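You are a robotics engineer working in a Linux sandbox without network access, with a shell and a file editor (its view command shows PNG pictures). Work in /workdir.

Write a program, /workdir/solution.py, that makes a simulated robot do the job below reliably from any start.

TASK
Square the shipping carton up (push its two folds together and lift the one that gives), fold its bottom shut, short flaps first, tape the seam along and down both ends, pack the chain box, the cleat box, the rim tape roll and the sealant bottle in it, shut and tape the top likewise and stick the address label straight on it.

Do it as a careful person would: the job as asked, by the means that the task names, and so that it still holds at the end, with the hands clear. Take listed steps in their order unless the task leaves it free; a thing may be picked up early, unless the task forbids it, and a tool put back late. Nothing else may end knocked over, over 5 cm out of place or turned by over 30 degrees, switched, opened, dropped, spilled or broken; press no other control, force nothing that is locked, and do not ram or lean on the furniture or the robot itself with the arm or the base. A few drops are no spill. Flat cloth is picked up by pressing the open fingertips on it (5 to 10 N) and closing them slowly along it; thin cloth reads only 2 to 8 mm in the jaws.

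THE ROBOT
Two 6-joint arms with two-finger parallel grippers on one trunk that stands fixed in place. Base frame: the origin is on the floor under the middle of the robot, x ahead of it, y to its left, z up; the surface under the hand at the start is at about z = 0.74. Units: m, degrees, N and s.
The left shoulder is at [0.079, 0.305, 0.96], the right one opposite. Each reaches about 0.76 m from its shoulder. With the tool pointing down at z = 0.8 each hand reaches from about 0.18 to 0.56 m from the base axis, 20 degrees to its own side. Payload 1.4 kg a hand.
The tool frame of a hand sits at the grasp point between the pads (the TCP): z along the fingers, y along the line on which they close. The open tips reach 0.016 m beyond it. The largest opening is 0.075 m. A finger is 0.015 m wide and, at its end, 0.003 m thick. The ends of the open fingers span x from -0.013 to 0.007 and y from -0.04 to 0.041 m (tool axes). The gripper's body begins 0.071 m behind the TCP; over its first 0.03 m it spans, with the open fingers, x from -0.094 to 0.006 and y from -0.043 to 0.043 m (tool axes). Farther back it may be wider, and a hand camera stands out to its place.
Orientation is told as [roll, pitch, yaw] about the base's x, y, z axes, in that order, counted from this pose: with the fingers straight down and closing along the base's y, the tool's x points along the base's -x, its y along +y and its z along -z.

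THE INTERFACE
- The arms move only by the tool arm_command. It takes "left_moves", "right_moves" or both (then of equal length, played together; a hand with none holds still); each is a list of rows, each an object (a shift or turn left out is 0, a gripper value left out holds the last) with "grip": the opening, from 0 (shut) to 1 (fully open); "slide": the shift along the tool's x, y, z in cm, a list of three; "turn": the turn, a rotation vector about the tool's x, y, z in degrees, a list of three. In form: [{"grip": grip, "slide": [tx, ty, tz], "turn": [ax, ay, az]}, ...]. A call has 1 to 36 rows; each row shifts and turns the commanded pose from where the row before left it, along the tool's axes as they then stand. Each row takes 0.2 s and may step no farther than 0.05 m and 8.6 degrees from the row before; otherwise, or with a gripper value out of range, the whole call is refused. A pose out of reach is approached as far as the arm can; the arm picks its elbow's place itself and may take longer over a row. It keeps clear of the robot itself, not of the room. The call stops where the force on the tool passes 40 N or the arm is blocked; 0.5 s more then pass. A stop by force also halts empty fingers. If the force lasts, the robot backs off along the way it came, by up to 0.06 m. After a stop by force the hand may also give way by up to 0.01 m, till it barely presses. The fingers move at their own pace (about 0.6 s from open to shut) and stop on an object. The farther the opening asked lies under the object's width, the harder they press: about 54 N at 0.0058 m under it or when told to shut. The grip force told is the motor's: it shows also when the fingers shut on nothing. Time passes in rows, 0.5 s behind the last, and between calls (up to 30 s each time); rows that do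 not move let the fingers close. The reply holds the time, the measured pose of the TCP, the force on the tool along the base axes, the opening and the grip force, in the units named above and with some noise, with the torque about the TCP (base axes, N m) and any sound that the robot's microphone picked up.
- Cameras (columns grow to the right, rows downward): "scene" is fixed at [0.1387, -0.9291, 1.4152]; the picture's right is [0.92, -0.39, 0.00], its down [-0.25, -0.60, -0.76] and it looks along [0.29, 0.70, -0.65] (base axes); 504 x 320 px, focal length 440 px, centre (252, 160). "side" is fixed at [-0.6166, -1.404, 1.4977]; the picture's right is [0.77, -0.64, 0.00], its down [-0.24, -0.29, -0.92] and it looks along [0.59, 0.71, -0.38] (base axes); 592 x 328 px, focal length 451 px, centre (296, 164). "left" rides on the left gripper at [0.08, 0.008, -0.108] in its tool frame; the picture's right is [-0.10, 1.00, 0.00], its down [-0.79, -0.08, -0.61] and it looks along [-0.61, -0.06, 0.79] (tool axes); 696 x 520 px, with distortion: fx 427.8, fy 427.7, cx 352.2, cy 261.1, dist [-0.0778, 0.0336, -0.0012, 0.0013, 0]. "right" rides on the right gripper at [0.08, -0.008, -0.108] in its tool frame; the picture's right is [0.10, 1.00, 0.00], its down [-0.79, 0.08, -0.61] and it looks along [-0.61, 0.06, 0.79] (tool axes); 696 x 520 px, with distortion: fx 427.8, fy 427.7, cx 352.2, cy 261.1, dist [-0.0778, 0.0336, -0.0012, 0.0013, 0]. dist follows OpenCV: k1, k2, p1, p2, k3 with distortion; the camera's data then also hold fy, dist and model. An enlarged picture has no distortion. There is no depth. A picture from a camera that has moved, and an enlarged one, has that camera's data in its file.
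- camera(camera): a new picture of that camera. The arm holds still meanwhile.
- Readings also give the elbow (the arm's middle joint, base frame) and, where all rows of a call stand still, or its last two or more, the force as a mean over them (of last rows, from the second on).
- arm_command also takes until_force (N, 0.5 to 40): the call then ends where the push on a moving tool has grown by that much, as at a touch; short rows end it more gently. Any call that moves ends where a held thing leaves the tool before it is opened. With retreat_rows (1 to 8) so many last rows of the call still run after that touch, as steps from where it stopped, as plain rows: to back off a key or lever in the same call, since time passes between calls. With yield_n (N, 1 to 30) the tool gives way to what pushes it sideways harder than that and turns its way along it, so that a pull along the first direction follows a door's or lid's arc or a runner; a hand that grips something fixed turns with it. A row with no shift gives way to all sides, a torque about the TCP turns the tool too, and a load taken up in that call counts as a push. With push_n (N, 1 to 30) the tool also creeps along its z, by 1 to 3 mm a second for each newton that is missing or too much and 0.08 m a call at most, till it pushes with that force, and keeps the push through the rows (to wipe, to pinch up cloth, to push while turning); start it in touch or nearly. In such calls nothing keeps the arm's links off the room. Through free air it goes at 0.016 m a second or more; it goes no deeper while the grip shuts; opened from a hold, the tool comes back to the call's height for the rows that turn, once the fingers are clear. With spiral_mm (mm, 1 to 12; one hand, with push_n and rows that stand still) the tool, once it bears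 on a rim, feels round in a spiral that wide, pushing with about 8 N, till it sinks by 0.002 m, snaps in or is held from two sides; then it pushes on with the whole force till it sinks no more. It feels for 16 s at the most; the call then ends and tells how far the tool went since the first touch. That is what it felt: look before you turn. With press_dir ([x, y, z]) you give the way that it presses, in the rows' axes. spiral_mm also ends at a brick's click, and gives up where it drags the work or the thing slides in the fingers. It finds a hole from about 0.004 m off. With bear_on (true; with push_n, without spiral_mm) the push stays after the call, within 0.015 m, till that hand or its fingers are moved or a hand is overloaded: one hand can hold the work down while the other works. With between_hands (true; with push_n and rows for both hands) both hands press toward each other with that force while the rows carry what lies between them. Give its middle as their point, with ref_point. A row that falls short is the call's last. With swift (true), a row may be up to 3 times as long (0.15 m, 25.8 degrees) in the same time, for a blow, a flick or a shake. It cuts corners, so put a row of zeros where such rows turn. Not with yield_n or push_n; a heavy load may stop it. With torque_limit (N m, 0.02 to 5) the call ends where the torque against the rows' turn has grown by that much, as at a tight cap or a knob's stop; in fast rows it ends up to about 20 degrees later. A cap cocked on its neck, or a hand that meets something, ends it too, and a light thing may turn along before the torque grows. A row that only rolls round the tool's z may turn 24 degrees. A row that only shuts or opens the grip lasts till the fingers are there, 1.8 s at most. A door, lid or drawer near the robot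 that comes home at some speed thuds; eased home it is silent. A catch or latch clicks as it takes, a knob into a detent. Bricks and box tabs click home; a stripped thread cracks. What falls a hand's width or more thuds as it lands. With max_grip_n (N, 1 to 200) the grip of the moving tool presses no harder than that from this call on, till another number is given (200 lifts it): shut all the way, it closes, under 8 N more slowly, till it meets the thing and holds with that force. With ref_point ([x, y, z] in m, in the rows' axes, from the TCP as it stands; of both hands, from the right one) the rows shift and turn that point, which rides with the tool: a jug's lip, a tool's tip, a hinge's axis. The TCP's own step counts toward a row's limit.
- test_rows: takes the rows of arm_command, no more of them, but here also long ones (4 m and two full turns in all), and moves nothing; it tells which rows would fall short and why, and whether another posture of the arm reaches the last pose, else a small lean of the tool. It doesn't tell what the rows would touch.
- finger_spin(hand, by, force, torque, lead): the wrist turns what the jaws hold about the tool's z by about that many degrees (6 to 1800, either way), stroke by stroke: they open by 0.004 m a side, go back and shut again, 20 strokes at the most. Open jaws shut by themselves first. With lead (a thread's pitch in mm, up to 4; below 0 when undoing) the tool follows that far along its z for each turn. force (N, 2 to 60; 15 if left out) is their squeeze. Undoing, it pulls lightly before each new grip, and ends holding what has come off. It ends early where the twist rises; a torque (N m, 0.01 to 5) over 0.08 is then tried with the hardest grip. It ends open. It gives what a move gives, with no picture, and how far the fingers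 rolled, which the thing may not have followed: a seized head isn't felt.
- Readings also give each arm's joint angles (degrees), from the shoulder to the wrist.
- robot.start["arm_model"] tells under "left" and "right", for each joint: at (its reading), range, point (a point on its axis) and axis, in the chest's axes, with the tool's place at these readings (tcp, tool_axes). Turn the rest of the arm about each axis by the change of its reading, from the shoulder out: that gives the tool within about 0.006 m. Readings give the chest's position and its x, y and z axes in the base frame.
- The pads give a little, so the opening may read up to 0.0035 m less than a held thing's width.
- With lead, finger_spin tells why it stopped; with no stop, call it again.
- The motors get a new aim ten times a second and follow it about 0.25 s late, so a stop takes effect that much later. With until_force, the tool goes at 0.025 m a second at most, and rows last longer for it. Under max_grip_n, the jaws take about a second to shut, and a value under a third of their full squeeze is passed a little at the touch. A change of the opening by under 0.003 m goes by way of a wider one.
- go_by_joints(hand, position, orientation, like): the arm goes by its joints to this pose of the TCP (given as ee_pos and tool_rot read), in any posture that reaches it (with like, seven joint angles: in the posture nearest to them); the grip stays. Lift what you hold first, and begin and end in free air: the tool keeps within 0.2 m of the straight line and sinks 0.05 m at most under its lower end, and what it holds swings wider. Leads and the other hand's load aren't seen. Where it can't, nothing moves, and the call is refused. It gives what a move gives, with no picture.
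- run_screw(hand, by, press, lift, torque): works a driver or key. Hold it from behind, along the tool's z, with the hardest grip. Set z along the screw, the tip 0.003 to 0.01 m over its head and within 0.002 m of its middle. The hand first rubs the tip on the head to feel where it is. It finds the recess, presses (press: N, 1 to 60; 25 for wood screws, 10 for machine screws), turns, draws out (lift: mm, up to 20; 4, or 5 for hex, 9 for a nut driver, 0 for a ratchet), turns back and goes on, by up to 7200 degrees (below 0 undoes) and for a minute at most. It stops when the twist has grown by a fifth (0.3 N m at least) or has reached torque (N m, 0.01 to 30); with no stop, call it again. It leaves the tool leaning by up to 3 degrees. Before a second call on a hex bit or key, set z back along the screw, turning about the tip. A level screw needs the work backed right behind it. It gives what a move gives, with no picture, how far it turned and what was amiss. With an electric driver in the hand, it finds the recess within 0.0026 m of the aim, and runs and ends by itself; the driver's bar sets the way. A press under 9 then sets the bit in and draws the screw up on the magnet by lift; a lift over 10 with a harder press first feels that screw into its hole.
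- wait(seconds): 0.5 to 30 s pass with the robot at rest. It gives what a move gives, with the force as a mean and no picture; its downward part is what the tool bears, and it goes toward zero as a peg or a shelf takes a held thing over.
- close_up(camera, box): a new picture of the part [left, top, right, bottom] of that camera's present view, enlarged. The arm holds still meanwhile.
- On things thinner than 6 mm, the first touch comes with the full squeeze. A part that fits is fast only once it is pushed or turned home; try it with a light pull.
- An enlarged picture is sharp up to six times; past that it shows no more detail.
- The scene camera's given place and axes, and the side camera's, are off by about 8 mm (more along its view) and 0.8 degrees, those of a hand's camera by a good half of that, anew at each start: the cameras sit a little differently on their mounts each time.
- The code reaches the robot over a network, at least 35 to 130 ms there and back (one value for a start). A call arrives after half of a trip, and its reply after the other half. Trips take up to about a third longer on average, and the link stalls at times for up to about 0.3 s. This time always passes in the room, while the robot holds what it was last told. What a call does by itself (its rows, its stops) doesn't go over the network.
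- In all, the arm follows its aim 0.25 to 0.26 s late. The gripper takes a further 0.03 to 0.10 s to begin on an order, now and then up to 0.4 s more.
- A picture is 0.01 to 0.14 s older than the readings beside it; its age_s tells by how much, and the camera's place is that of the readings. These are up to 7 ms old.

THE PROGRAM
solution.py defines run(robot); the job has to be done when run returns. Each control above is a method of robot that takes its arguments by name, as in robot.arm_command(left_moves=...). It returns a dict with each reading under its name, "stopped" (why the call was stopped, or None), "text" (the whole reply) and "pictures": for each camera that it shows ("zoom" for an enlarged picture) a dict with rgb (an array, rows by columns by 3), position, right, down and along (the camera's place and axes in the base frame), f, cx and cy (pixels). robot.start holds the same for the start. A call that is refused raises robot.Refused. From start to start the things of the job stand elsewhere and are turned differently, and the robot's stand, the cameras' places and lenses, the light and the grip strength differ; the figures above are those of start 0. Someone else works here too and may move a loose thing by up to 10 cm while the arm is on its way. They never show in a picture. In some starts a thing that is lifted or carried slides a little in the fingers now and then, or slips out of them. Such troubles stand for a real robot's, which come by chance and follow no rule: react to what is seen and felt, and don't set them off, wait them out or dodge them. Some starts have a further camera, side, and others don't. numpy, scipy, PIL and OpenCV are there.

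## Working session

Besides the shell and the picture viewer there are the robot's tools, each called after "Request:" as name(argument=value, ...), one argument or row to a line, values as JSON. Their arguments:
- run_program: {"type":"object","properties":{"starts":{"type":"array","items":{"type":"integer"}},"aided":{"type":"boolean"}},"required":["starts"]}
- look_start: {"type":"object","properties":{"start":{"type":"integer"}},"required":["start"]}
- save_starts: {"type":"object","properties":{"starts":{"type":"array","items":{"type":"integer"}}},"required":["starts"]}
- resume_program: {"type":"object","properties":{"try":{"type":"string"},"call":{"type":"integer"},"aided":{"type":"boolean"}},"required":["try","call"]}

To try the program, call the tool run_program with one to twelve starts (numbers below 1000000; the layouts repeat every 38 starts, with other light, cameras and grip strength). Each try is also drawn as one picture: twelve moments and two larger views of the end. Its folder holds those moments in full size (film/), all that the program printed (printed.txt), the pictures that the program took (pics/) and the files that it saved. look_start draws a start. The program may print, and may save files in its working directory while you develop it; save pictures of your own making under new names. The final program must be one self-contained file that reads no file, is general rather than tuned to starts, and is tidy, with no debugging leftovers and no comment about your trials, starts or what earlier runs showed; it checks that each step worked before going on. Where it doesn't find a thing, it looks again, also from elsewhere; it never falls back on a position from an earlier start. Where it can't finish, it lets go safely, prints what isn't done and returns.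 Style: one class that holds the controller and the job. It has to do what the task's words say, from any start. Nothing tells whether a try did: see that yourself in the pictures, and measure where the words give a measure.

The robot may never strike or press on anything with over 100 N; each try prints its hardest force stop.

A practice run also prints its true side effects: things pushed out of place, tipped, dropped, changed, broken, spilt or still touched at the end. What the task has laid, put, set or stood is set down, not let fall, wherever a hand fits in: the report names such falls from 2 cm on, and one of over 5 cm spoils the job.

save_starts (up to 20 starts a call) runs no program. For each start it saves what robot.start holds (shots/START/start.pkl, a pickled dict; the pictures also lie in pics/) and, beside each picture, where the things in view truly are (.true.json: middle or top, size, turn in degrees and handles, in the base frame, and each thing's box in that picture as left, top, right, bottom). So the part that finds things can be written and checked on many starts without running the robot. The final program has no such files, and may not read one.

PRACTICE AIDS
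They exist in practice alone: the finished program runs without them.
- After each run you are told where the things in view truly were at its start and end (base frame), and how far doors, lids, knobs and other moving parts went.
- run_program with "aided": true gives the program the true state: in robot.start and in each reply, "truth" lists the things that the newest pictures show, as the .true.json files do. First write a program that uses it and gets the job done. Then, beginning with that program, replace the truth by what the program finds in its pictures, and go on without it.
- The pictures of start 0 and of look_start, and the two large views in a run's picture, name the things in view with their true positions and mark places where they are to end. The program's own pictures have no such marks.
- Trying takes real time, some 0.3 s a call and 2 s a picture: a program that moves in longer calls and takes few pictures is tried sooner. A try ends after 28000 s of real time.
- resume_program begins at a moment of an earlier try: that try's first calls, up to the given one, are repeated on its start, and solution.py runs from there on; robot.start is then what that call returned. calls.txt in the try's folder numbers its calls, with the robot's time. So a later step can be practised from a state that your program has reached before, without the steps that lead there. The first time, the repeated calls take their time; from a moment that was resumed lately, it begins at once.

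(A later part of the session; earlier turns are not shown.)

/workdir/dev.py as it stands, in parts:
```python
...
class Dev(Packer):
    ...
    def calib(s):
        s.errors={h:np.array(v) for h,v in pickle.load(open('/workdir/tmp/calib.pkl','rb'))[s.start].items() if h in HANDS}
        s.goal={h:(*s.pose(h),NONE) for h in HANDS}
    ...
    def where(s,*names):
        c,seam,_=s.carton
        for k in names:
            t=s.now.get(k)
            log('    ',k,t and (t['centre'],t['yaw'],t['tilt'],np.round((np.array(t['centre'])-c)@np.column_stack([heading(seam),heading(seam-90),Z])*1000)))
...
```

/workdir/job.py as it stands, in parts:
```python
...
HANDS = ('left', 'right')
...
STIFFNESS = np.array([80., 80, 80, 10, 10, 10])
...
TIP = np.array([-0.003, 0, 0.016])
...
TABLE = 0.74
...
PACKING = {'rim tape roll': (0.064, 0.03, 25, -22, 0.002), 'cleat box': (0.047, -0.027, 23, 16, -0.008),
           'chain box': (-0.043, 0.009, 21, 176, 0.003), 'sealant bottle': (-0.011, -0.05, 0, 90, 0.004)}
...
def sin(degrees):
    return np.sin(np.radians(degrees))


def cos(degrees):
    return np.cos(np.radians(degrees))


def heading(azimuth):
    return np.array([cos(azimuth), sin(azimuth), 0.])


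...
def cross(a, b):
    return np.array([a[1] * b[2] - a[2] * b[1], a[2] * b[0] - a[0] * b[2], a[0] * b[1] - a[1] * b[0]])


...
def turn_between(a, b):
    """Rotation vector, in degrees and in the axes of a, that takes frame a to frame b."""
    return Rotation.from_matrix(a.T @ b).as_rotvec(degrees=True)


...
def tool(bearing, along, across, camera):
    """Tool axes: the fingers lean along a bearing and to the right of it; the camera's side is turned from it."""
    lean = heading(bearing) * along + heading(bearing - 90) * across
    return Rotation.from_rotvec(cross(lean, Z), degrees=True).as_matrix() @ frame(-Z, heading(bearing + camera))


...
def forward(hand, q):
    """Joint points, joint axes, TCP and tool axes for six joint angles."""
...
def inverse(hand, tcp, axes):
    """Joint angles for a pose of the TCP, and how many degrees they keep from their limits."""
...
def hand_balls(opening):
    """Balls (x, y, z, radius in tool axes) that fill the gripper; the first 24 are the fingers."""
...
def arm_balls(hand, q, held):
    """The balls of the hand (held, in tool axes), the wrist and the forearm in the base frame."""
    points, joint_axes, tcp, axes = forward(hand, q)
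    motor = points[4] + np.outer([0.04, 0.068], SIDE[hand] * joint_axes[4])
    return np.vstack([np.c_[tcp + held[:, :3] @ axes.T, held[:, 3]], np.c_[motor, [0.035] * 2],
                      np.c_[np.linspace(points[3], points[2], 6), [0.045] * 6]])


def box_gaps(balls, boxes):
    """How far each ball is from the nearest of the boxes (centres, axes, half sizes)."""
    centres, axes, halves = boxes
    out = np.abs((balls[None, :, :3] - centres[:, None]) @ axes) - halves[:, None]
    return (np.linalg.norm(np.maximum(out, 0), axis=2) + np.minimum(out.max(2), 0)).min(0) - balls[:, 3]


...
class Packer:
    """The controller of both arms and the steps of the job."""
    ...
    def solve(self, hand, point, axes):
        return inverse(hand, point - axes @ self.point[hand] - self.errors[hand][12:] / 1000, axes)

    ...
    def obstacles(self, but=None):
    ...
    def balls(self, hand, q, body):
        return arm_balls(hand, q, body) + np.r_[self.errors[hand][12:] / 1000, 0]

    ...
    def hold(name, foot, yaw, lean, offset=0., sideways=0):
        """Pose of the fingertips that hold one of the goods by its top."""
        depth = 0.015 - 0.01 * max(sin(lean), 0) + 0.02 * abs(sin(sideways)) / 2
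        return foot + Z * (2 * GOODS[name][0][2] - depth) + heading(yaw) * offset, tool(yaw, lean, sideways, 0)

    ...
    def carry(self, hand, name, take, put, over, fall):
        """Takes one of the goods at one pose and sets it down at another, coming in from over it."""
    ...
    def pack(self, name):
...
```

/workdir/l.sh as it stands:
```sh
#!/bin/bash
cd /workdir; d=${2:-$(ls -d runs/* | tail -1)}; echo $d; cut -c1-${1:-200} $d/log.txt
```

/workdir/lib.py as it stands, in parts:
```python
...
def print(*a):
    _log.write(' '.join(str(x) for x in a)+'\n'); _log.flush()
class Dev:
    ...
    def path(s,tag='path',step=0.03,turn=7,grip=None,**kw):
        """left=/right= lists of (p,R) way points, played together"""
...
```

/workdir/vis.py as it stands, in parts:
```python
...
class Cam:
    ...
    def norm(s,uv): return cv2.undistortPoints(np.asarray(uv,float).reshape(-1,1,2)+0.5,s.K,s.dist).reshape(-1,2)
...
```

Request:
resume_program(
  try="055_start37",
  call=170,
  aided=true,
)

```text
start 37: the program ran to its end; ended at 618 s after 144 calls; force stops 0; side effects: none; picture: runs/056_start37/film.png
truly, at the start (base frame, m): shipping carton middle [0.515, -0.165, 0.742], turned -90.0 degrees; chain box middle [0.539, 0.225, 0.754], turned -13.0 degrees; shipping carton inside top [0.468, -0.165, 0.818], turned -90.0 degrees; cleat box middle [0.376, 0.013, 0.753], turned -174.0 degrees; rim tape roll middle [0.598, -0.029, 0.753], turned -8.0 degrees; sealant bottle middle [0.329, 0.147, 0.777], turned -115.0 degrees; address label middle [0.59, 0.11, 0.815], turned -90.0 degrees; shipping carton front bottom flap middle [0.424, -0.165, 0.742], turned to 0.0 degrees (shut 90.0, open 0.0); shipping carton left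 bottom flap middle [0.428, -0.135, 0.748], turned to 0.0 degrees (shut 90.0, open 0.0); shipping carton back bottom flap middle [0.424, -0.315, 0.751], turned to 0.0 degrees (shut 90.0, open 0.0); shipping carton right bottom flap middle [0.428, -0.345, 0.744], turned to -0.0 degrees (shut 90.0, open 0.0); shipping carton left wall middle [0.515, -0.135, 0.748], turned to 2.0 degrees (shut 90.0, open 0.0); shipping carton back wall middle [0.515, -0.315, 0.751], turned to 178.0 degrees (shut 90.0, open 0.0); shipping carton right wall middle [0.515, -0.345, 0.744], turned to 2.0 degrees (shut 90.0, open 0.0); pad pin middle [0.465, 0.348, 0.766], turned 14.0 degrees; shipping carton left top flap middle [0.602, -0.135, 0.748], turned to 0.0 degrees (shut 90.0, open 0.0)
truly, at the end (base frame, m): shipping carton middle [0.464, -0.099, 0.795], turned -50.0 degrees; chain box middle [0.452, -0.17, 0.774], turned -52.0 degrees; sealant bottle middle [0.372, -0.195, 0.78], turned 149.0 degrees; address label middle [0.59, 0.11, 0.815], turned -90.0 degrees; shipping carton back top flap middle [0.349, -0.203, 0.886], turned to -1.4 degrees (shut 90.0, open 0.0); shipping carton right top flap middle [0.476, -0.233, 0.882], turned to -1.4 degrees (shut 90.0, open 0.0); shipping carton back wall middle [0.35, -0.202, 0.795], turned to 92.6 degrees (shut 90.0, open 0.0); shipping carton right wall middle [0.475, -0.232, 0.795], turned to 87.4 degrees (shut 90.0, open 0.0); transport wedge middle [0.535, 0.344, 0.779], turned -90.0 degrees; pin board middle [0.5, 0.345, 0.754], turned -90.0 degrees; shipping carton left top flap middle [0.339, -0.069, 0.882], turned to 0.7 degrees (shut 90.0, open 0.0); shipping carton back bottom flap middle [0.379, -0.178, 0.742], turned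 to 90.0 degrees (shut 90.0, open 0.0); shipping carton front top flap middle [0.464, -0.098, 0.886], turned to -0.7 degrees (shut 90.0, open 0.0); red tape gun middle [0.503, -0.558, 0.769], turned 26.0 degrees; shipping carton left wall middle [0.338, -0.068, 0.795], turned to 87.4 degrees (shut 90.0, open 0.0); shipping carton left bottom flap middle [0.364, -0.097, 0.746], turned to 89.8 degrees (shut 90.0, open 0.0)
truly, parts that move: shipping carton front bottom flap turns from 90 (shut) to 0 (open) degrees: 0 at the start, 0 to 90.3 on the way, 90.2 at the end; shipping carton left bottom flap turns from 90 (shut) to 0 (open) degrees: 0 at the start, 0 to 91.2 on the way, 89.8 at the end; shipping carton back bottom flap turns from 90 (shut) to 0 (open) degrees: 0 at the start, 0 to 90.3 on the way, 90 at the end; shipping carton right bottom flap turns from 90 (shut) to 0 (open) degrees: -0 at the start, -0 to 90 on the way, 89.8 at the end; shipping carton left wall turns from 90 (shut) to 0 (open) degrees: 2 at the start, 2 to 87.4 on the way, 87.4 at the end; shipping carton back wall turns from 90 (shut) to 0 (open) degrees: 178 at the start, 92.6 to 178 on the way, 92.6 at the end; shipping carton right wall turns from 90 (shut) to 0 (open) degrees: 2 at the start, 2 to 87.4 on the way, 87.4 at the end; shipping carton left top flap turns from 90 (shut) to 0 (open) degrees: 0 at the start, 0 to 0.8 on the way, 0.7 at the end
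```

```bash
cd /workdir; ./l.sh 130 | tail -n +12
```

```text
       [-1.,  0.,  0.],
       [ 0.,  0.,  1.]]), array([0.06  , 0.059 , 0.0375]))}
[150 318s] run:8 |r [0.454 -0.109 0.964] e[-2 0 2] a0 F[0 0 -1] w34
[151 321s] run:10 |r [0.299 -0.38 0.98 ] e[-1 0 0] a0 F[0 0 0] w34
[152 330s] carry:512 |l [0.33 0.145 0.849] e[1 -2 0] a1 F[0 0 -1] w42
[153 332s] carry:513 |l [0.33 0.144 0.82 ] e[1 -3 1] a0 F[0 0 -1] w42
[154 332s] carry:514 |l [0.33 0.147 0.819] e[1 0 0] a0 F[0 0 -1] w42
[155 334s] carry:515 |l [0.329 0.147 0.799] e[0 0 0] a0 F[0 0 -1] w42
[157 337s] carry:522 |l [0.329 0.148 0.857] e[0 1 -2] a1 F[0 0 1] w20
[158 339s] carry:523 |l [0.331 0.298 0.857] e[1 -2 -2] a0 F[0 0 1] w20
[159 340s] carry:524 |l [0.329 0.3 0.858] e[-1 0 -1] a1 F[0 0 1] w20
[160 342s] carry:525 |l [0.331 0.3 0.818] e[1 0 3] a1 F[0 0 -1] w20
[161 342s] carry:526 |l [0.33 0.3 0.815] e[0 0 0] a1 F[0 0 -2] w20
[162 344s] carry:527 |l [0.331 0.3 0.799] e[1 0 -1] a1 F[0 0 -1] w20
[163 345s] carry:529 |l [0.33 0.3 0.798] e[0 0 -2] a1 F[0 0 0] w29
[164 346s] carry:530 |l [0.33 0.299 0.856] e[0 -1 -3] a0 F[0 0 2] w29
     sealant bottle ([0.332, 0.296, 0.777], -70.0, 0, array([378., 256.,  37.]))
[165 352s] carry:512 |l [0.377 0.012 0.799] e[1 -1 1] a0 F[0 0 0] w63
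[166 353s] carry:513 |l [0.378 0.01 0.77 ] e[2 -3 2] a0 F[0 0 0] w63
[167 354s] carry:514 |l [0.376 0.013 0.768] e[0 0 -1] a1 F[-1 0 1] w63
[168 355s] carry:515 |l [0.376 0.013 0.75 ] e[0 0 1] a1 F[0 0 -1] w63
[170 358s] carry:522 |l [0.376 0.012 0.806] e[0 -1 -3] a1 F[-1 0 2] w46
[171 360s] carry:523 |l [0.33 0.057 0.808] e[0 -3 -3] a0 F[-1 1 4] w46
[172 361s] carry:524 |l [0.33 0.059 0.812] e[0 -1 1] a0 F[-1 1 3] w46
[173 362s] carry:525 |l [0.33 0.061 0.769] e[0 1 2] a1 F[-1 1 2] w46
[174 363s] carry:527 |l [0.329 0.059 0.755] e[-1 -1 3] a1 F[0 0 0] w46
[175 365s] carry:529 |l [0.33 0.06 0.754] e[0 0 2] a1 F[-1 1 2] w56
[176 366s] carry:530 |l [0.329 0.059 0.808] e[-1 -1 -3] a1 F[-1 1 2] w56
[177 371s] run:13 |l [0.3 0.358 0.977] e[0 -2 -3] a0 F[0 0 2] w56
   !! margin 8 left [-13   1  99  80  90 -13]
     cleat box None
[179 382s] carry:512 |r [0.323 0.063 0.808] e[-1 -2 3] a0 F[1 0 -1] w62
[180 383s] carry:513 |r [0.323 0.064 0.779] e[0 0 4] a0 F[1 0 -1] w62
[181 384s] carry:514 |r [0.322 0.065 0.775] e[-1 0 0] a0 F[1 0 -1] w62
[182 385s] carry:515 |r [0.323 0.065 0.754] e[0 0 -1] a0 F[0 0 -1] w62
[184 388s] carry:522 |r [0.322 0.062 0.812] e[-2 -3 -2] a0 F[0 0 1] w45
[186 398s] carry:523 |r [0.354 -0.14 0.952] e[3 -1 -1] a1 F[0 0 0] w45
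   !! margin -2 right [16 31 75 90 74 44]
[187 399s] carry:524 |r [0.353 -0.139 0.951] e[1 0 -2] a1 F[0 0 0] w45
   !! margin -2 right [16 31 75 90 74 44]
[188 400s] carry:524 |r [0.353 -0.139 0.952] e[1 0 -1] a1 F[0 0 1] w45
   !! margin -2 right [16 31 75 90 74 44]
[189 403s] carry:525 |r [0.37 -0.133 0.805] e[19 6 16] a6 F[-4 2 -5] w45 // the right forearm leant on something, up to 7 N
   !! margin 1 right [16 31 78 87 74 44]
[190 404s] carry:526 |r [0.375 -0.131 0.797] e[23 9 8] a7 F[-6 2 -9] w45 // the right forearm leant on something, up to 11 N
[192 407s] carry:526 |r [0.382 -0.133 0.796] e[0 0 0] a0 F[0 0 0] w45
[193 408s] carry:527 |r [0.39 -0.131 0.789] e[9 2 9] a2 F[-1 1 -3] w45 // the right forearm leant on something, up to 5 N
[194 410s] carry:529 |r [0.39 -0.131 0.79 ] e[8 2 9] a2 F[-1 1 -3] w54 // the right forearm leant on something, up to 6 N
[195 413s] carry:530 |r [0.348 -0.142 0.949] e[-3 -3 -4] a2 F[1 0 1] w54 // the right forearm leant on something, up to 5 N
   !! margin 7 right [17 23 83 81 76 44]
     cleat box None
     bT=-1 fT=1 lT=1 rT=-0 ([0.463, -0.095, 0.795], -49.0, 90) None
[196 416s] run:14 |r [0.298 -0.381 0.983] e[-2 -1 3] a2 F[1 0 -3] w54
   !! margin 7 right [16 22 84 81 77 41]
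[197 426s] carry:512 |l [0.599 0.008 0.799] e[-1 -2 -3] a0 F[0 0 0] w74
[198 427s] carry:513 |l [0.599 0.007 0.772] e[-1 -3 0] a0 F[0 0 -1] w74
[199 428s] carry:514 |l [0.599 0.01 0.77 ] e[-1 0 -2] a0 F[0 0 0] w74
[200 428s] carry:514 |l [0.599 0.01 0.771] e[-1 0 -1] a1 F[0 0 0] w74
[201 430s] carry:515 |l [0.601 0.009 0.754] e[1 -1 2] a0 F[1 0 0] w74
[203 433s] carry:522 |l [0.599 0.009 0.803] e[-1 -1 -9] a1 F[-1 0 1] w57
[204 440s] carry:523 |l [0.329 0.059 0.81 ] e[-1 -1 -5] a1 F[1 0 2] w57
   !! margin 8 left [ 38  60  36  65 100 -91]
[205 441s] carry:524 |l [0.328 0.059 0.814] e[-2 -1 -1] a1 F[1 0 3] w57
[206 442s] carry:524 |l [0.332 0.06 0.815] e[2 0 1] a1 F[1 0 3] w57
[207 443s] carry:525 |l [0.333 0.058 0.774] e[3 -2 3] a1 F[1 1 2] w57
[208 444s] carry:526 |l [0.331 0.06 0.77 ] e[1 0 0] a1 F[1 1 2] w57
[209 445s] carry:527 |l [0.332 0.06 0.759] e[2 0 3] a1 F[0 0 0] w57
[210 446s] carry:529 |l [0.331 0.061 0.756] e[1 1 1] a1 F[0 0 1] w66
[211 448s] carry:530 |l [0.329 0.061 0.808] e[-1 1 -6] a1 F[1 0 3] w66
[212 452s] run:13 |l [0.3 0.356 0.978] e[0 -4 -2] a0 F[0 1 1] w66
   !! margin 8 left [-13   1  99  80  90 -13]
     rim tape roll ([0.332, 0.062, 0.753], 132.0, 0, array([207.,  96.,  13.]))
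[213 460s] carry:512 |r [0.324 0.057 0.806] e[-8 -2 0] a2 F[3 0 -1] w74
[214 461s] carry:513 |r [0.323 0.058 0.776] e[-9 -1 0] a2 F[3 0 -1] w74
[215 462s] carry:514 |r [0.329 0.06 0.776] e[-3 1 0] a1 F[4 0 -2] w74
[216 463s] carry:514 |r [0.333 0.058 0.776] e[1 -2 0] a1 F[4 0 -2] w74
[217 464s] carry:515 |r [0.333 0.059 0.757] e[1 0 1] a1 F[4 0 -2] w74
[219 467s] carry:522 |r [0.326 0.055 0.812] e[-6 -4 -5] a2 F[1 1 1] w55
[221 479s] carry:523 |r [0.376 -0.087 0.952] e[-5 1 -3] a2 F[1 -1 1] w55
[222 479s] carry:524 |r [0.382 -0.089 0.954] e[1 -1 0] a1 F[1 0 1] w55
[223 483s] carry:525 |r [0.381 -0.089 0.793] e[0 -2 2] a1 F[1 0 0] w55
[224 484s] carry:526 |r [0.382 -0.088 0.791] e[0 0 1] a0 F[1 0 -1] w55
[225 485s] carry:527 |r [0.384 -0.085 0.787] e[3 2 11] a1 F[1 2 -4] w55
[226 486s] carry:529 |r [0.382 -0.087 0.778] e[0 1 2] a1 F[1 0 -1] w64
[227 490s] carry:530 |r [0.378 -0.088 0.948] e[-3 0 -6] a2 F[1 -1 1] w64
     rim tape roll ([0.377, -0.081, 0.775], -110.0, 40, array([72., 31., 35.]))
     bT=-1 fT=1 lT=1 rT=-1 ([0.463, -0.099, 0.795], -50.0, 90) None
[228 493s] run:14 |r [0.299 -0.38 0.981] e[-1 0 1] a2 F[1 0 -2] w64
[229 496s] carry:512 |l [0.538 0.224 0.798] e[-1 -1 -2] a1 F[0 0 1] w68
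[230 498s] carry:513 |l [0.54 0.222 0.77 ] e[1 -3 -1] a1 F[0 0 1] w68
[231 498s] carry:514 |l [0.539 0.224 0.769] e[0 -1 -1] a1 F[0 0 1] w68
[232 500s] carry:515 |l [0.538 0.225 0.751] e[-1 0 0] a1 F[0 0 1] w68
[234 502s] carry:522 |l [0.534 0.223 0.8 ] e[-5 -2 -11] a1 F[0 1 4] w53
[235 507s] carry:523 |l [0.327 0.059 0.805] e[-3 -1 -8] a1 F[-1 1 5] w51
[236 508s] carry:524 |l [0.33 0.06 0.813] e[0 0 0] a1 F[-1 1 5] w51
[237 509s] carry:525 |l [0.33 0.06 0.772] e[0 0 3] a1 F[0 0 3] w51
[238 510s] carry:526 |l [0.331 0.06 0.768] e[1 0 -1] a1 F[0 1 3] w51
[239 511s] carry:527 |l [0.331 0.059 0.758] e[1 -1 4] a1 F[0 0 0] w51
[240 513s] carry:529 |l [0.331 0.059 0.755] e[1 -1 1] a1 F[0 0 2] w60
[241 514s] carry:530 |l [0.328 0.059 0.807] e[-2 -1 -6] a1 F[-1 1 4] w60
[242 519s] run:13 |l [0.3 0.357 0.977] e[0 -3 -3] a1 F[0 0 2] w60
   !! margin 8 left [-13   1  99  80  90 -13]
     chain box ([0.333, 0.059, 0.754], -33.0, 0, array([204.,  95.,  14.]))
[243 526s] carry:512 |r [0.324 0.057 0.807] e[-8 -2 0] a2 F[2 0 -1] w68
[244 528s] carry:513 |r [0.323 0.057 0.778] e[-9 -1 1] a2 F[3 0 -1] w68
[245 528s] carry:514 |r [0.331 0.06 0.776] e[-2 2 -1] a1 F[3 0 -1] w68
[246 529s] carry:514 |r [0.333 0.058 0.776] e[0 0 -1] a1 F[3 0 -1] w68
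[247 530s] carry:515 |r [0.332 0.056 0.757] e[0 -2 1] a1 F[3 0 -1] w68
[249 534s] carry:522 |r [0.323 0.054 0.808] e[-10 -4 -9] a3 F[1 1 2] w50
[250 538s] carry:523 |r [0.432 -0.18 0.947] e[-7 0 -8] a3 F[1 0 2] w50
[251 538s] carry:524 |r [0.439 -0.178 0.954] e[0 2 0] a1 F[1 0 2] w50
[252 539s] carry:524 |r [0.439 -0.18 0.955] e[1 0 0] a1 F[1 0 2] w50
[253 543s] carry:525 |r [0.437 -0.181 0.794] e[-2 0 4] a1 F[2 -1 0] w50
[254 543s] carry:526 |r [0.44 -0.18 0.793] e[1 1 2] a0 F[2 -1 -1] w50
[255 544s] carry:526 |r [0.44 -0.179 0.793] e[1 1 2] a1 F[3 -1 -2] w50
[256 545s] carry:526 |r [0.441 -0.178 0.792] e[2 2 1] a1 F[2 -2 -2] w50
[257 546s] carry:527 |r [0.451 -0.171 0.788] e[12 9 12] a4 F[3 -3 -5] w50 // the right forearm leant on something, up to 7 N
[258 547s] carry:529 |r [0.452 -0.171 0.788] e[13 9 13] a4 F[3 -3 -5] w59 // the right forearm leant on something, up to 7 N
[259 551s] carry:530 |r [0.436 -0.182 0.948] e[-3 -1 -6] a2 F[0 1 2] w59 // the right forearm leant on something, up to 6 N
     chain box ([0.452, -0.17, 0.774], -52.0, 14, array([-44.,  26.,  34.]))
     bT=-1 fT=-1 lT=1 rT=-1 ([0.464, -0.099, 0.795], -50.0, 90) None
[260 555s] run:14 |r [0.3 -0.382 0.983] e[0 -2 3] a2 F[1 0 -3] w59
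[261 564s] carry:512 |l [0.331 0.298 0.847] e[1 -2 -2] a0 F[0 0 0] w42
[262 565s] carry:513 |l [0.33 0.298 0.817] e[0 -2 -2] a0 F[0 0 0] w42
[263 566s] carry:514 |l [0.329 0.299 0.818] e[-1 -1 -1] a1 F[0 0 1] w42
[264 567s] carry:515 |l [0.331 0.299 0.799] e[1 -1 0] a1 F[0 0 0] w42
[266 570s] carry:522 |l [0.329 0.298 0.853] e[-1 -2 -6] a1 F[0 -1 3] w20
[267 573s] carry:523 |l [0.331 0.059 0.855] e[1 -1 -4] a0 F[-1 0 2] w20
[268 574s] carry:524 |l [0.329 0.06 0.857] e[-1 0 -2] a1 F[-1 0 3] w20
[269 575s] carry:524 |l [0.33 0.06 0.859] e[0 0 0] a1 F[-1 0 3] w20
[270 576s] carry:525 |l [0.33 0.06 0.818] e[0 0 3] a1 F[0 0 1] w20
[271 577s] carry:526 |l [0.33 0.06 0.815] e[0 0 0] a0 F[0 0 1] w20
[272 578s] carry:527 |l [0.33 0.058 0.8 ] e[0 -2 0] a1 F[0 0 1] w20
[273 579s] carry:529 |l [0.33 0.059 0.799] e[0 -1 -1] a1 F[0 0 1] w29
[274 581s] carry:530 |l [0.328 0.059 0.853] e[-2 -1 -6] a1 F[0 0 2] w29
[275 586s] run:13 |l [0.301 0.357 0.976] e[1 -3 -4] a1 F[0 0 3] w29
   !! margin 8 left [-13   1  99  80  90 -13]
     sealant bottle ([0.33, 0.058, 0.777], -100.0, 0, array([206.,  92.,  37.]))
[276 592s] carry:512 |r [0.326 0.055 0.849] e[-8 -3 0] a2 F[1 0 0] w42
[277 593s] carry:513 |r [0.325 0.056 0.822] e[-8 -2 3] a2 F[2 0 -2] w42
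[278 594s] carry:514 |r [0.331 0.057 0.818] e[-2 -1 -1] a1 F[2 0 -1] w42
[279 595s] carry:514 |r [0.333 0.058 0.818] e[0 0 -1] a1 F[2 0 -1] w42
[280 596s] carry:515 |r [0.334 0.06 0.798] e[0 2 -1] a1 F[2 0 -1] w42
[282 599s] carry:522 |r [0.327 0.055 0.855] e[-6 -3 -4] a2 F[1 0 1] w20
[283 604s] carry:523 |r [0.372 -0.197 0.995] e[-2 0 -2] a2 F[1 0 1] w20
   !! margin 2 right [ 21  20  74  86  90 -22]
[284 605s] carry:524 |r [0.373 -0.198 0.996] e[0 -1 -1] a2 F[1 1 2] w20
   !! margin 2 right [ 21  20  74  86  90 -22]
[285 608s] carry:525 |r [0.371 -0.198 0.836] e[-3 0 3] a1 F[1 0 -1] w20
   !! margin 4 right [ 21  19  77  84  90 -22]
[286 609s] carry:526 |r [0.373 -0.197 0.834] e[-1 0 1] a1 F[1 0 -1] w20
[287 610s] carry:527 |r [0.372 -0.198 0.818] e[-2 -1 0] a0 F[1 0 -1] w20
[288 611s] carry:529 |r [0.372 -0.199 0.817] e[-2 -2 -1] a0 F[1 0 0] w29
[289 615s] carry:530 |r [0.372 -0.198 0.995] e[-2 -1 -2] a2 F[1 0 1] w29
   !! margin 2 right [ 21  20  74  86  90 -22]
     sealant bottle ([0.372, -0.195, 0.78], 149.0, 0, array([ -8., -50.,  40.]))
     bT=-1 fT=-1 lT=1 rT=-1 ([0.464, -0.099, 0.795], -50.0, 90) None
[290 618s] run:14 |r [0.297 -0.381 0.984] e[-3 -1 4] a2 F[1 0 -4] w29
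   !! margin 2 right [ 18  18  76  86  90 -21]
     rim tape roll ([0.379, -0.08, 0.776], -109.0, 44, array([71., 34., 36.]))
     cleat box None
     chain box ([0.452, -0.17, 0.774], -52.0, 14, array([-44.,  26.,  34.]))
     sealant bottle ([0.372, -0.195, 0.78], 149.0, 0, array([ -8., -50.,  40.]))
```

```bash
cd /workdir; cat > tmp/k2.py <<'E'
import sys,pickle; sys.path.insert(0,'/workdir')
from job import *
np.set_printoptions(precision=2,suppress=True,linewidth=200)
R=[]
with open(sys.argv[1]+'/kdata.pkl','rb') as f:
    while True:
        try: R.append(pickle.load(f))
        except EOFError: break
for H in HANDS:
  D=[]
  for h,q,qs,F,T in R:
    if h!=H: continue
    P,A,tcp,_=forward(h,q); eff=np.cross(A,tcp-P)@F+A@T
    qc=q-np.degrees(eff/STIFFNESS); a,b=forward(h,qc)[2:],forward(h,qs)[2:]
    D.append(np.r_[qc-qs,b[1].T@(a[0]-b[0])*1e3,turn_between(b[1],a[1])])
  D=np.array(D); print(H,D.mean(0),D.std(0))
  if H=='right': print(D[::2])
E
python3 tmp/k2.py runs/056_start37
```

```text
left [ 0.43  0.48 -0.04 -0.12  0.31  0.34 -0.05 -0.44  2.58 -0.24  0.28  0.07] [0.25 0.41 0.47 1.46 0.48 0.35 6.21 5.96 2.39 1.38 1.27 0.42]
right [ 0.17 -0.07 -0.15  0.99 -0.67  0.19 -2.95  3.13 -1.58 -0.71 -0.66 -0.19] [0.27 1.06 0.73 2.04 1.16 0.41 6.56 8.23 5.26 2.01 2.16 0.71]
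[[ -0.24  -0.99   0.08  -2.54   0.36   0.65  -6.86   9.82  -6.16  -2.97  -1.82   0.56]
 [  0.33  -1.03   0.28  -2.88  -1.25  -0.29  -6.89 -10.84  -6.03   3.06  -2.13   0.66]
 [ -0.01  -0.61   0.44   0.81   0.68   0.5    4.05   3.27  -3.35  -0.39   0.82   0.28]
 [  0.21  -0.38   1.08   0.15  -0.22   0.29  -1.25   5.61   0.92  -0.74  -0.01  -0.21]
 [ -0.46  -0.42   0.64  -2.05   0.83   0.09  -8.06   0.52   0.64  -0.79  -1.86  -0.04]
 [  0.05  -2.78  -0.54  -2.77   0.78  -0.08  -9.48  14.12 -16.04  -3.46  -4.69  -2.02]
 [ -0.    -0.     0.     0.     0.    -0.    -0.    -0.    -0.    -0.    -0.     0.  ]
 [  0.06  -0.98  -0.57  -0.87   0.67   0.18  -6.37   6.61  -6.88  -1.12  -2.15  -0.47]
 [  0.17   1.45  -1.67   3.14   0.91  -0.33   5.81  -0.47  -3.01   0.02   3.06  -0.45]
 [  0.38  -0.44   0.53   1.06  -3.02   0.43 -11.53   4.25  -0.14  -0.58  -3.14  -0.36]
 [  0.31  -0.42   0.9    4.33  -1.93   1.2   -9.92  19.51   0.12  -4.02  -2.41  -1.04]
 [  0.08   0.07   0.3    2.83  -1.65   0.47  -7.37  11.98   2.33  -2.72  -1.97  -0.86]
 [  0.37   1.15  -1.01   1.09  -1.16   0.2    4.4    0.2    2.47   1.18   1.27   0.43]
 [ -0.06   0.25  -0.18   0.78   0.32   0.28  -1.49  -2.1    0.84   0.76  -0.27   0.71]
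 [ -0.02  -0.21   0.64   0.12  -0.89   0.11   2.42  -3.67  -0.14   0.41   0.92   0.38]
 [  0.62   1.55  -1.25   2.25   0.67   0.69   3.08   2.18  -0.27  -0.09   2.63   0.11]
 [  0.36  -0.56  -0.04   1.15  -1.89   0.32  -5.95   3.81  -3.9   -0.83  -1.73  -0.2 ]
 [  0.65  -0.39  -0.     0.81  -2.22   0.11  -9.59   3.21  -3.12  -0.66  -2.11  -0.64]
 [  0.28   0.13   0.43   2.61  -1.24   1.01  -3.37  13.78   1.9   -3.1   -0.5   -0.31]
 [  0.2    1.33  -0.78   3.62  -1.48   0.22  -8.4    9.61   5.1   -3.64  -1.88  -1.47]
 [  0.46   0.07  -0.05   2.05  -2.     0.3   -9.44   6.05   0.6   -1.54  -2.22  -0.86]
 [  0.28  -0.64  -0.12   0.96  -0.69   0.22  -2.27   0.09  -4.04  -0.01  -0.73  -0.12]
 [  0.53  -1.82  -0.26   0.47  -1.21   0.33  -1.84  -7.36 -11.39   1.82  -1.1    0.41]
 [ -0.19   1.08  -0.55  -0.01  -0.06  -0.39  -0.24  -2.15   4.57  -0.55  -0.1   -0.38]
 [  0.41  -0.31   0.3   -0.79  -2.88  -0.35 -11.67  -3.     1.03   0.82  -2.89  -0.8 ]
 [  0.12  -0.79   0.06   1.04  -1.15   0.15  -4.37   2.58  -4.76  -0.29  -1.17   0.04]
 [  0.35  -0.11   0.36   2.19  -2.04   0.44  -8.91  11.1    1.93  -2.42  -2.1    0.14]
 [  0.01   1.86  -1.58   2.3   -0.37   0.18   2.12   2.15   2.53  -1.29   2.26   0.23]
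 [  0.13   0.3   -0.34   0.77  -0.59   0.21   0.72   3.08   0.11  -0.83   0.46   0.1 ]
 [ -0.25  -0.15  -0.06   1.28   0.27  -0.39   5.14  -0.59  -2.03  -0.14   1.1   -0.13]
 [ -0.01   1.19  -1.35  -1.12  -1.18  -0.47 -10.86  -1.07   2.57  -0.62  -1.62  -0.5 ]]
```

View /workdir/runs/056_start37/film.png

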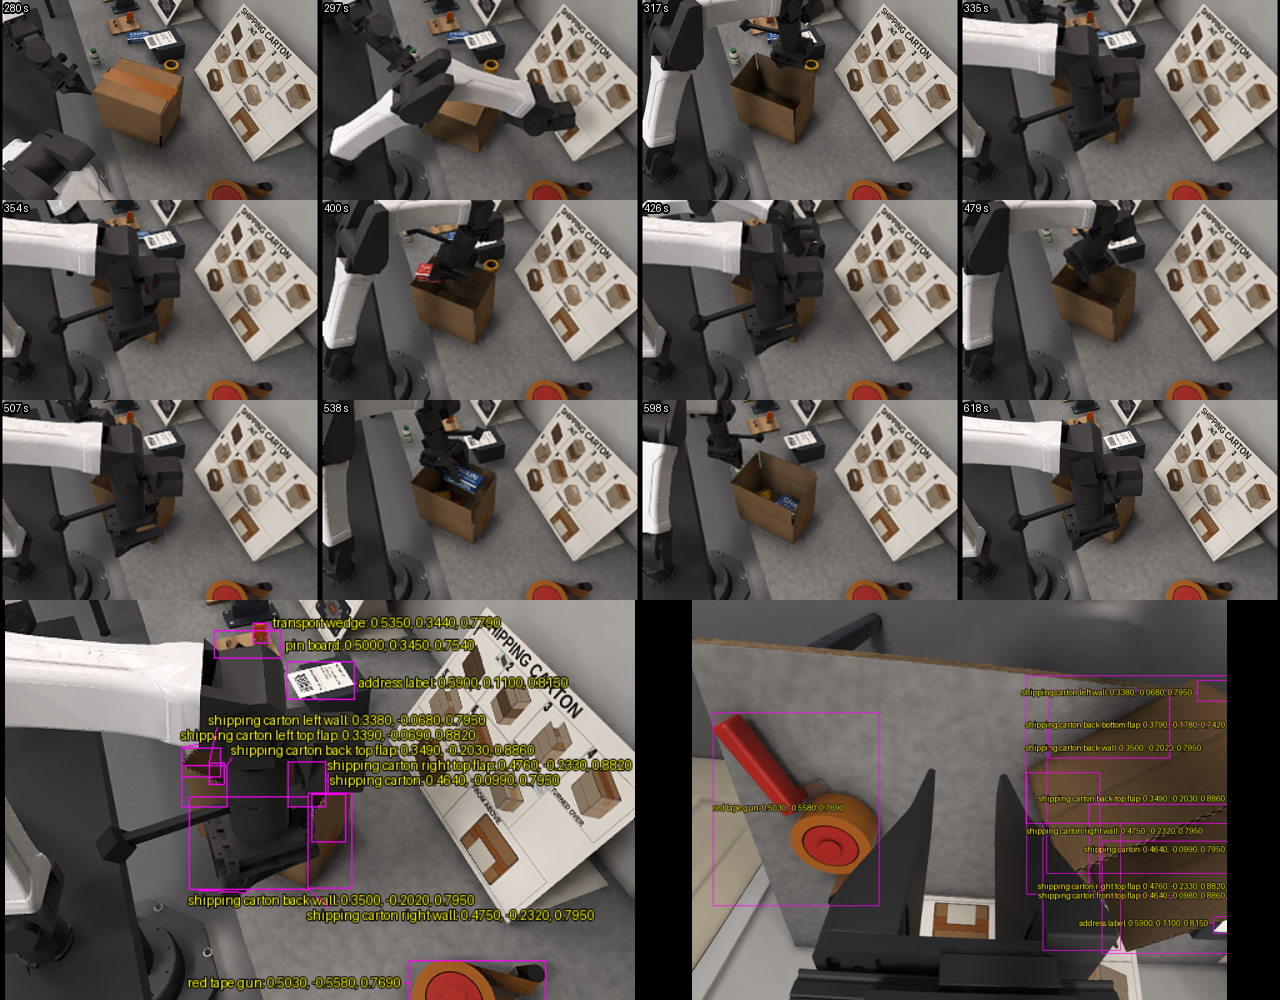

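```bash
cd /workdir
cat > tmp/t7.py <<'E'
import sys,pickle; sys.path.insert(0,'/workdir')
from job import *
np.set_printoptions(precision=3,suppress=True,linewidth=200)
class R: start=pickle.load(open('shots/37/start.pkl','rb'))
p=Packer(R); p.errors={h:np.array(v) for h,v in pickle.load(open('tmp/calib.pkl','rb'))[37].items() if h in HANDS}
p.carton=(np.array([.403,-.155,TABLE]),133,.848); p.flaps={(h,l):0 for h in HANDS for l in(False,True)}
for name in PACKING:
    along, across, lean, camera, offset = PACKING[name]; centre, seam, _ = p.carton
    tip = centre + heading(seam) * along + heading(seam - 90) * across + Z * 0.008
    put = p.hold(name, tip - heading(seam + camera) * offset, seam + camera, lean, offset)
    q,m=p.solve('right',put[0]+Z*.011,put[1]); B=p.balls('right',q,hand_balls(.05)); g=box_gaps(B,p.obstacles())*1e3
    print(name,q,m,g[:-8].min(),g[-8:],B[-8:-5])
E
python3 tmp/t7.py; grep -n "forearm\|stop" runs/056_start37/printed.txt | head; cat geo.py | head -50
```

```text
rim tape roll [ 16.596  38.07  108.383  35.598  65.079  85.143] 32.85673407086031 4.972330159774045 [  7.423  -9.587  52.299  67.304  97.435 134.231 175.213 218.448] [[ 0.461 -0.183  0.922  0.035]
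 [ 0.487 -0.175  0.921  0.035]
 [ 0.425 -0.194  0.997  0.045]]
cleat box [15.533 44.695 95.894 55.689 73.526 44.161] 32.3108291458218 8.41820152421546 [ -8.459 -22.453  40.116  74.585  91.172 119.506 154.141 192.998] [[ 0.482 -0.185  0.914  0.035]
 [ 0.507 -0.178  0.907  0.035]
 [ 0.465 -0.19   0.997  0.045]]
chain box [ 33.399  35.373 110.916  31.565 110.895 -95.997] 22.003454374332392 8.279759070236564 [-14.732 -23.737  50.38   80.098 105.807 140.034 179.809 223.046] [[ 0.407 -0.078  0.933  0.035]
 [ 0.43  -0.062  0.934  0.035]
 [ 0.371 -0.101  1.005  0.045]]
sealant bottle [ 21.32   26.115 106.829  47.055  90.    -21.68 ] 40.944516665853484 14.499999999999929 [ 54.611  44.675 119.475 132.453 155.776 186.016 221.424 260.205] [[ 0.441 -0.155  1.     0.035]
 [ 0.467 -0.144  1.     0.035]
 [ 0.404 -0.169  1.074  0.045]]
import numpy as np
from kin import *
def line(a,b,n): return np.linspace(a,b,n)
def hand_balls(w):
    """(x,y,z,r) in tool axes; first 2*k rows are fingers"""
    B=[]
    for s in (1,-1):
        y=s*w/2
        B+= [line([0.001,y+s*.005,-.004,.004],[-.006,y+s*.012,-.065,.012],5),line([-.03,y+s*.005,0,.004],[-.088,y+s*.012,-.055,.012],6),[[-.04,y+s*.012,-.05,.012]]]
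    for y in (-.03,0,.03): B.append(line([-.012,y,-.075,.016],[-.083,y,-.075,.016],4))
    B+=[line([-.046,0,-.11,.031],[-.046,0,-.18,.031],3),[[-.085,0,-.098,.016]],line([0,0,-.124,.007],[.06,0,-.124,.007],4),[[.085,0,-.121,.02]]]
    return np.vstack(B)
def arm_balls(h,q,w):
    P,A,p,R=chain(h,q); B=hand_balls(w); s=1 if h=='left' else -1
    a5=-s*A[4]
    out=[np.c_[p+B[:,:3]@R.T,B[:,3]],np.c_[[P[4]+a5*0.04*SIDE,P[4]+a5*.068*SIDE],[.035,.035]],np.c_[line(P[3],P[2],6),[.045]*6]]
    return np.vstack(out)
SIDE=-1
def box_dist(B,c,R,half):
    d=np.abs((B[:,:3]-c)@R)-half
    return np.linalg.norm(np.maximum(d,0),axis=1)+np.minimum(d.max(1),0)-B[:,3]
if __name__=='__main__':
    q=margin('right',[.4,-.3,.84],R0)[1]; print(np.round(arm_balls('right',q,0)[-8:],3))
```

```bash
cd /workdir; cat > tmp/fit4.py <<'E'
import sys; sys.path.insert(0,'/workdir')
from job import *
psi=135; D=heading(psi); N=heading(psi-90); c=np.array([.405,-.155,TABLE]); A=np.column_stack([D,N,Z])
def gap(h,p,R,HB):
    q,m=inverse(h,p,R)
    if m<8: return -1,m
    B=arm_balls(h,q,HB); B[-8:-6,3]=.03; P=(B[:,:3]-c)@A
    def wall(u,v,lim,wid,top):
        return np.sqrt(np.maximum(np.abs(np.abs(u)-lim)-.0015,0)**2+np.maximum(np.abs(v)-wid,0)**2+np.maximum(P[:,2]-top,0)**2)
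    g=np.minimum(wall(P[:,0],P[:,1],.105,.075,.179),wall(P[:,1],P[:,0],.0765,.104,.183))-B[:,3]
    n=len(HB); inside=((np.abs(P[:n,0])<.105)&(np.abs(P[:n,1])<.0765))|(P[:n,2]>.181)
    return (g.min() if inside.all() else -1),m
if __name__=='__main__':
  HB=hand_balls(.058)
  ors=[(l,s,k) for l in range(-20,31,5) for s in (0,) for k in range(0,360,10)]
  Rs=[tool(psi+k,l,s,0) for l,s,k in ors]
  for h in ('right',):
   for z in (.797,.807,.817,.827):
    print(h,z)
    for n in (.045,.03,.015,0,-.015,-.03,-.045):
        row=''
        for a in (.06,.045,.03,.015,0,-.015,-.03,-.045,-.06):
            p=c+D*a+N*n; p[2]=z
            rel=np.einsum('oij,bj->obi',np.array(Rs),HB[:,:3]); P=(rel+p-c)@A
            ok=(((np.abs(P[...,0])<.1035-HB[:,3])&(np.abs(P[...,1])<.075-HB[:,3]))|(P[...,2]>.181)).all(1)
            r=[(gap(h,p,Rs[i],HB)[0],i) for i in np.where(ok)[0]]
            g,i=max(r) if r else (-1,0)
            row+=' %3d(%3d%4d)'%(g*1e3,ors[i][0],ors[i][2]) if g>0 else ' '*13
        print('%4d'%(n*1e3),row)
E
time python3 tmp/fit4.py
```

```text
right 0.797
  45    0( 30 320)   0( 25 320)                                                                                           
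  30    5( 25 330)   6( 20 330)   3( 15 330)   0( 10 340)                                                                 
  15    2( 20 340)   0( 15 340)   0( 15 340)   2( 10 340)                1( 10 180)                             0( 10 180)
   0    1( 20 350)                             2( 10 350)                1( 10 180)                                       
 -15    1( 20   0)                             0( 10   0)                3( 10 170)   6( 15 180)   2( 20 180)   1( 20 180)
 -30                                           0( 10  20)                0( 10 160)                                       
 -45                                                                                                                      
right 0.807
  45    0( 30 320)   0( 25 320)   0( 20 320)   1( 25 310)                                                                 
  30    6( 15 330)   7( 15 330)   7( 15 330)   2( 10 330)                                                                 
  15    9(  5 350)   5( 15 340)   6( 10 340)   4(  5 340)   0(  0   0)   1( 10 180)   7( 15 180)   7( 15 180)   6( 15 180)
   0    9(  5   0)   5( 15 350)   4( 10 350)   3( 10 350)   0(  0 180)   3( 10 170)   8( 15 180)   7( 15 180)   7( 15 180)
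 -15    9(  5  10)   7( 15   0)   4( 10  10)   4(  5  20)   0(  0 180)   4(  5 160)   7( 15 180)   7( 20 180)   9(  5 170)
 -30    3(  5  30)   2(  0  90)   2(  0  90)   2(  0  90)   2(  0  90)   2( 10 150)   2( 10 150)   2(  0  90)   3(  5 150)
 -45    1(  5  60)   5(  5  60)   5(  5  60)   5(  5  60)   5(  5  60)   5(  5 120)   5(  5 120)   5(  5 120)   3( 10 130)
right 0.817
  45    0( 30 320)   0( 30 320)   0( 25 320)   2( 25 310)                                                                 
  30    7( 15 330)   7( 15 330)   7( 15 330)   3(  5 330)                                                                 
  15   10( 15 350)  10( 10 350)  10( 10 350)   8(  5 350)   2(  0   0)   7(  5 180)   7( 10 180)   7( 20 180)   7( 20 180)
   0   17(  5   0)  11( 10   0)  13( 10   0)   9(  5   0)   2(  0 180)   9(  5 180)  13( 10 180)  17( 15 180)  17( 15 180)
 -15   10( 10  10)  10( 10  10)  10( 10  10)   8(  5  10)   2(  0   0)   8(  5 170)  11( 15 170)  11( 15 170)  11( 15 170)
 -30    6( 10  30)   6( 10  30)   7( -5  90)   7( -5  90)   7( -5  90)   7( -5  90)   7( 15 150)   7( 15 150)   7( 15 150)
 -45    4( 10  60)   9(  0  70)  12(  0  90)  12(  0  90)  12(  0  90)  12(  0  90)  12(  0  90)   9(  0 110)   4( 15 130)
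right 0.827
  45    0( 30 320)   0( 30 320)   0( 30 320)   2( 25 310)                                                                 
  30    7( 15 330)   7( 15 330)   7( 15 330)   5(  0 320)   1( -5 320)                                                    
  15   11( 15 350)  11( 15 350)  11( 15 350)   9(  0 340)   3(  0 180)   7(  5 180)   7(  5 180)   7( 15 180)   7( 20 180)
   0   21(  5   0)  21( 10   0)  16( 10   0)   9(  5   0)   3(  0   0)   9(  5 180)  16( 10 180)  21( 15 180)  21( 20 180)
 -15   11( 15  10)  11( 15  10)  11( 15  10)   9(  0  20)   7(-15  90)   9(  0 160)  11( 15 170)  12( 20 170)  12( 20 170)
 -30    7( 15  30)   7( 15  30)  15(-10  90)  15(-10  90)  15(-10  90)  15(-10  90)  15(-10  90)   7( 15 150)   7( 15 150)
 -45    4( 15  50)   9(  0  70)  19(  0  90)  19(  0  90)  19(  0  90)  19(  0  90)  19(  0  90)   9(  0 110)   4( 15 130)
real	0m2.052s
user	0m2.113s
sys	0m0.084s
```

```bash
cd /workdir; cat > tmp/fit5.py <<'E'
import sys; sys.path.insert(0,'/workdir')
from job import *
from scipy.optimize import minimize
from multiprocessing import Pool
psi=135; D=heading(psi); N=heading(psi-90); c=np.array([.405,-.155,TABLE]); A=np.column_stack([D,N,Z])
IT={'chain':(.0525,.025,0,.057,.028),'cleat':(.035,.0225,0,.052,.026),'roll':(0,0,.028,.063,.027),'bottle':(0,0,.018,.032,.074)}
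HB={k:hand_balls(v[3]) for k,v in IT.items()}
def outline(k,a,n,cam,off):
    u=np.array([cos(cam),-sin(cam)]); v=np.array([-u[1],u[0]]); return np.array([a,n])-u*off,u,v
def sd(P,k,o):
    L,W,r=IT[k][:3]; ctr,u,v=o; q=np.abs((P-ctr)@np.c_[u,v])-[L,W]
    return np.linalg.norm(np.maximum(q,0),axis=1)+np.minimum(q.max(1),0)-r
def pts(k,o):
    L,W,r=IT[k][:3]; ctr,u,v=o
    return np.array([ctr+u*L*i+v*W*j for i in(-1,1) for j in(-1,1)])
def parts(x,fall):
    out={}; O={}
    for k,(a,n,lean,cam,off) in zip(IT,x.reshape(4,5)*[1e-3,1e-3,1,1,1e-3]):
        R=tool(psi+cam,lean,0,0); p=c+D*a+N*n; p[2]=.748+(fall if k!='bottle' else .005)+IT[k][4]-.012+.01*max(sin(lean),0); p=p-R@TIP
        q,m=inverse('right',p,R); B=arm_balls('right',q,HB[k]); B[-8:-6,3]=.03; P=(B[:,:3]-c)@A; nh=len(HB[k])
        def seg(u,lim,top):
            d=lim-np.abs(u); up=P[:nh,2]-top
            return np.where(up>0,np.hypot(d,up),np.where(d>0,d,np.maximum(d,up)))
        out['h'+k]=(np.minimum(seg(P[:nh,0],.1035,.179),seg(P[:nh,1],.075,.183))-HB[k][:,3])*1e3+1
        Q=P[nh:]
        def wall(u,v,lim,wid,top): return np.sqrt(np.maximum(np.abs(np.abs(u)-lim)-.0015,0)**2+np.maximum(np.abs(v)-wid,0)**2+np.maximum(Q[:,2]-top,0)**2)
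        out['a'+k]=(np.minimum(wall(Q[:,0],Q[:,1],.105,.075,.179),wall(Q[:,1],Q[:,0],.0765,.104,.183))-B[nh:,3])*1e3+3
        out['m'+k]=np.array([m-8,inverse('right',p+Z*(.185-(fall if k!='bottle' else .005)),R)[1]+8])
        O[k]=outline(k,a,n,cam,off); out['w'+k]=(np.array([.1035,.075])-np.abs(pts(k,O[k]))-IT[k][2]).ravel()*1e3
    for k in IT:
        for j in IT:
            if j!=k: out['g'+k+j]=(sd(pts(k,O[k]),j,O[j])-IT[k][2])*1e3
    out['b']=np.array([22-O['bottle'][0][0]*1e3,22+O['bottle'][0][0]*1e3])
    return out
X0=([40,15,10,-8,0, -60,15,15,180,0, -55,-42,3,90,0, 12,-50,0,90,0],[40,15,10,-8,0, -60,15,15,180,0, 60,-42,3,90,0, -12,-50,0,90,0],
    [-40,15,15,180,0, 60,15,8,-8,0, 60,-42,3,90,0, -12,-50,0,90,0],[40,15,10,-8,0, -60,-40,3,90,-8, -55,20,15,180,0, 12,-50,0,90,0],
    [-40,10,15,180,0, 60,-40,3,90,-8, 55,30,10,-25,0, -12,-50,0,90,0],[20,25,10,-18,0, 60,-40,3,90,-8, -60,-15,10,170,0, 0,-50,0,90,0],[20,25,10,-18,0, -60,-40,3,90,-8, 60,-42,3,90,0, 0,-50,0,90,0])
def solve(arg):
    fall,x0=arg
    b=[(None,None),(None,None),(-20,28),(None,None),(-20,20)]+[(None,None),(None,None),(-20,28),(None,None),(-12,15)]+[(None,None),(None,None),(-20,28),(None,None),(1,1)]*2+[(None,None)]
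    o=minimize(lambda y:-y[-1],np.r_[x0,0.],method='SLSQP',bounds=b,constraints=dict(type='ineq',fun=lambda y:np.concatenate(list(parts(y[:-1],fall).values()))-y[-1]),options=dict(maxiter=60,eps=.05))
    P=parts(o.x[:-1],fall); return fall,round(min(v.min() for v in P.values()),1),np.round(o.x[:-1]).astype(int).reshape(4,5).tolist()
if __name__=='__main__':
    for r in Pool(2).map(solve,[(f,x) for f in (.028,.035) for x in X0]): print(*r)
E
time OMP_NUM_THREADS=1 python3 tmp/fit5.py
```

```text
0.028 7.2 [[42, 15, 11, 0, -2], [-39, 18, 19, 180, -12], [-38, -41, 5, 92, 1], [15, -51, 0, 90, 1]]
0.028 7.9 [[36, 22, 15, -13, -3], [-58, 8, 18, 175, 0], [43, -40, 6, 83, 1], [-12, -50, 0, 90, 1]]
0.028 7.9 [[-40, 10, 18, 178, -2], [54, 24, 13, -13, -3], [41, -40, 6, 83, 1], [-12, -50, 0, 90, 1]]
0.028 0.9 [[44, 16, 10, -6, -4], [-54, -36, 3, 90, -4], [-36, 25, 26, 188, 1], [12, -50, 0, 90, 1]]
0.028 6.9 [[-40, 10, 16, 177, 0], [47, -47, 8, 90, 14], [61, 37, 28, -32, 1], [-12, -50, 0, 90, 1]]
0.028 5.9 [[17, 31, 10, -29, 20], [49, -47, 8, 90, 13], [-70, -32, 15, 151, 1], [0, -50, 0, 90, 1]]
0.028 6.8 [[29, 23, 12, -20, -9], [-54, -42, 6, 110, 15], [46, -41, 5, 77, 1], [-6, -51, 0, 90, 1]]
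0.035 7.6 [[42, 15, 10, 0, -2], [-40, 19, 24, 180, -12], [-42, -40, 3, 92, 1], [14, -50, 0, 90, 1]]
0.035 9.4 [[26, 23, 15, -17, -11], [-54, -9, 3, 163, 0], [43, -38, -2, 68, 1], [-12, -49, -3, 90, 1]]
0.035 8.9 [[-41, 4, 24, 179, 0], [44, 22, 16, -11, -12], [44, -39, -1, 67, 1], [-12, -49, -1, 90, 1]]
0.035 1.0 [[42, 15, 10, -7, -2], [-53, -36, 3, 90, -4], [-40, 25, 28, 187, 1], [12, -50, 0, 90, 1]]
0.035 6.9 [[-40, 10, 16, 177, 0], [47, -33, 1, 90, 0], [56, 37, 28, -32, 1], [-12, -50, 0, 90, 1]]
0.035 5.2 [[14, 29, 8, -35, 17], [48, -34, 2, 90, -1], [-62, -43, 9, 128, 1], [0, -50, 0, 90, 1]]
0.035 7.4 [[27, 25, 18, -16, -12], [-52, -41, 5, 109, 15], [48, -41, 2, 64, 1], [-5, -51, 0, 90, 1]]
real	0m17.895s
user	0m31.703s
sys	0m0.126s
```

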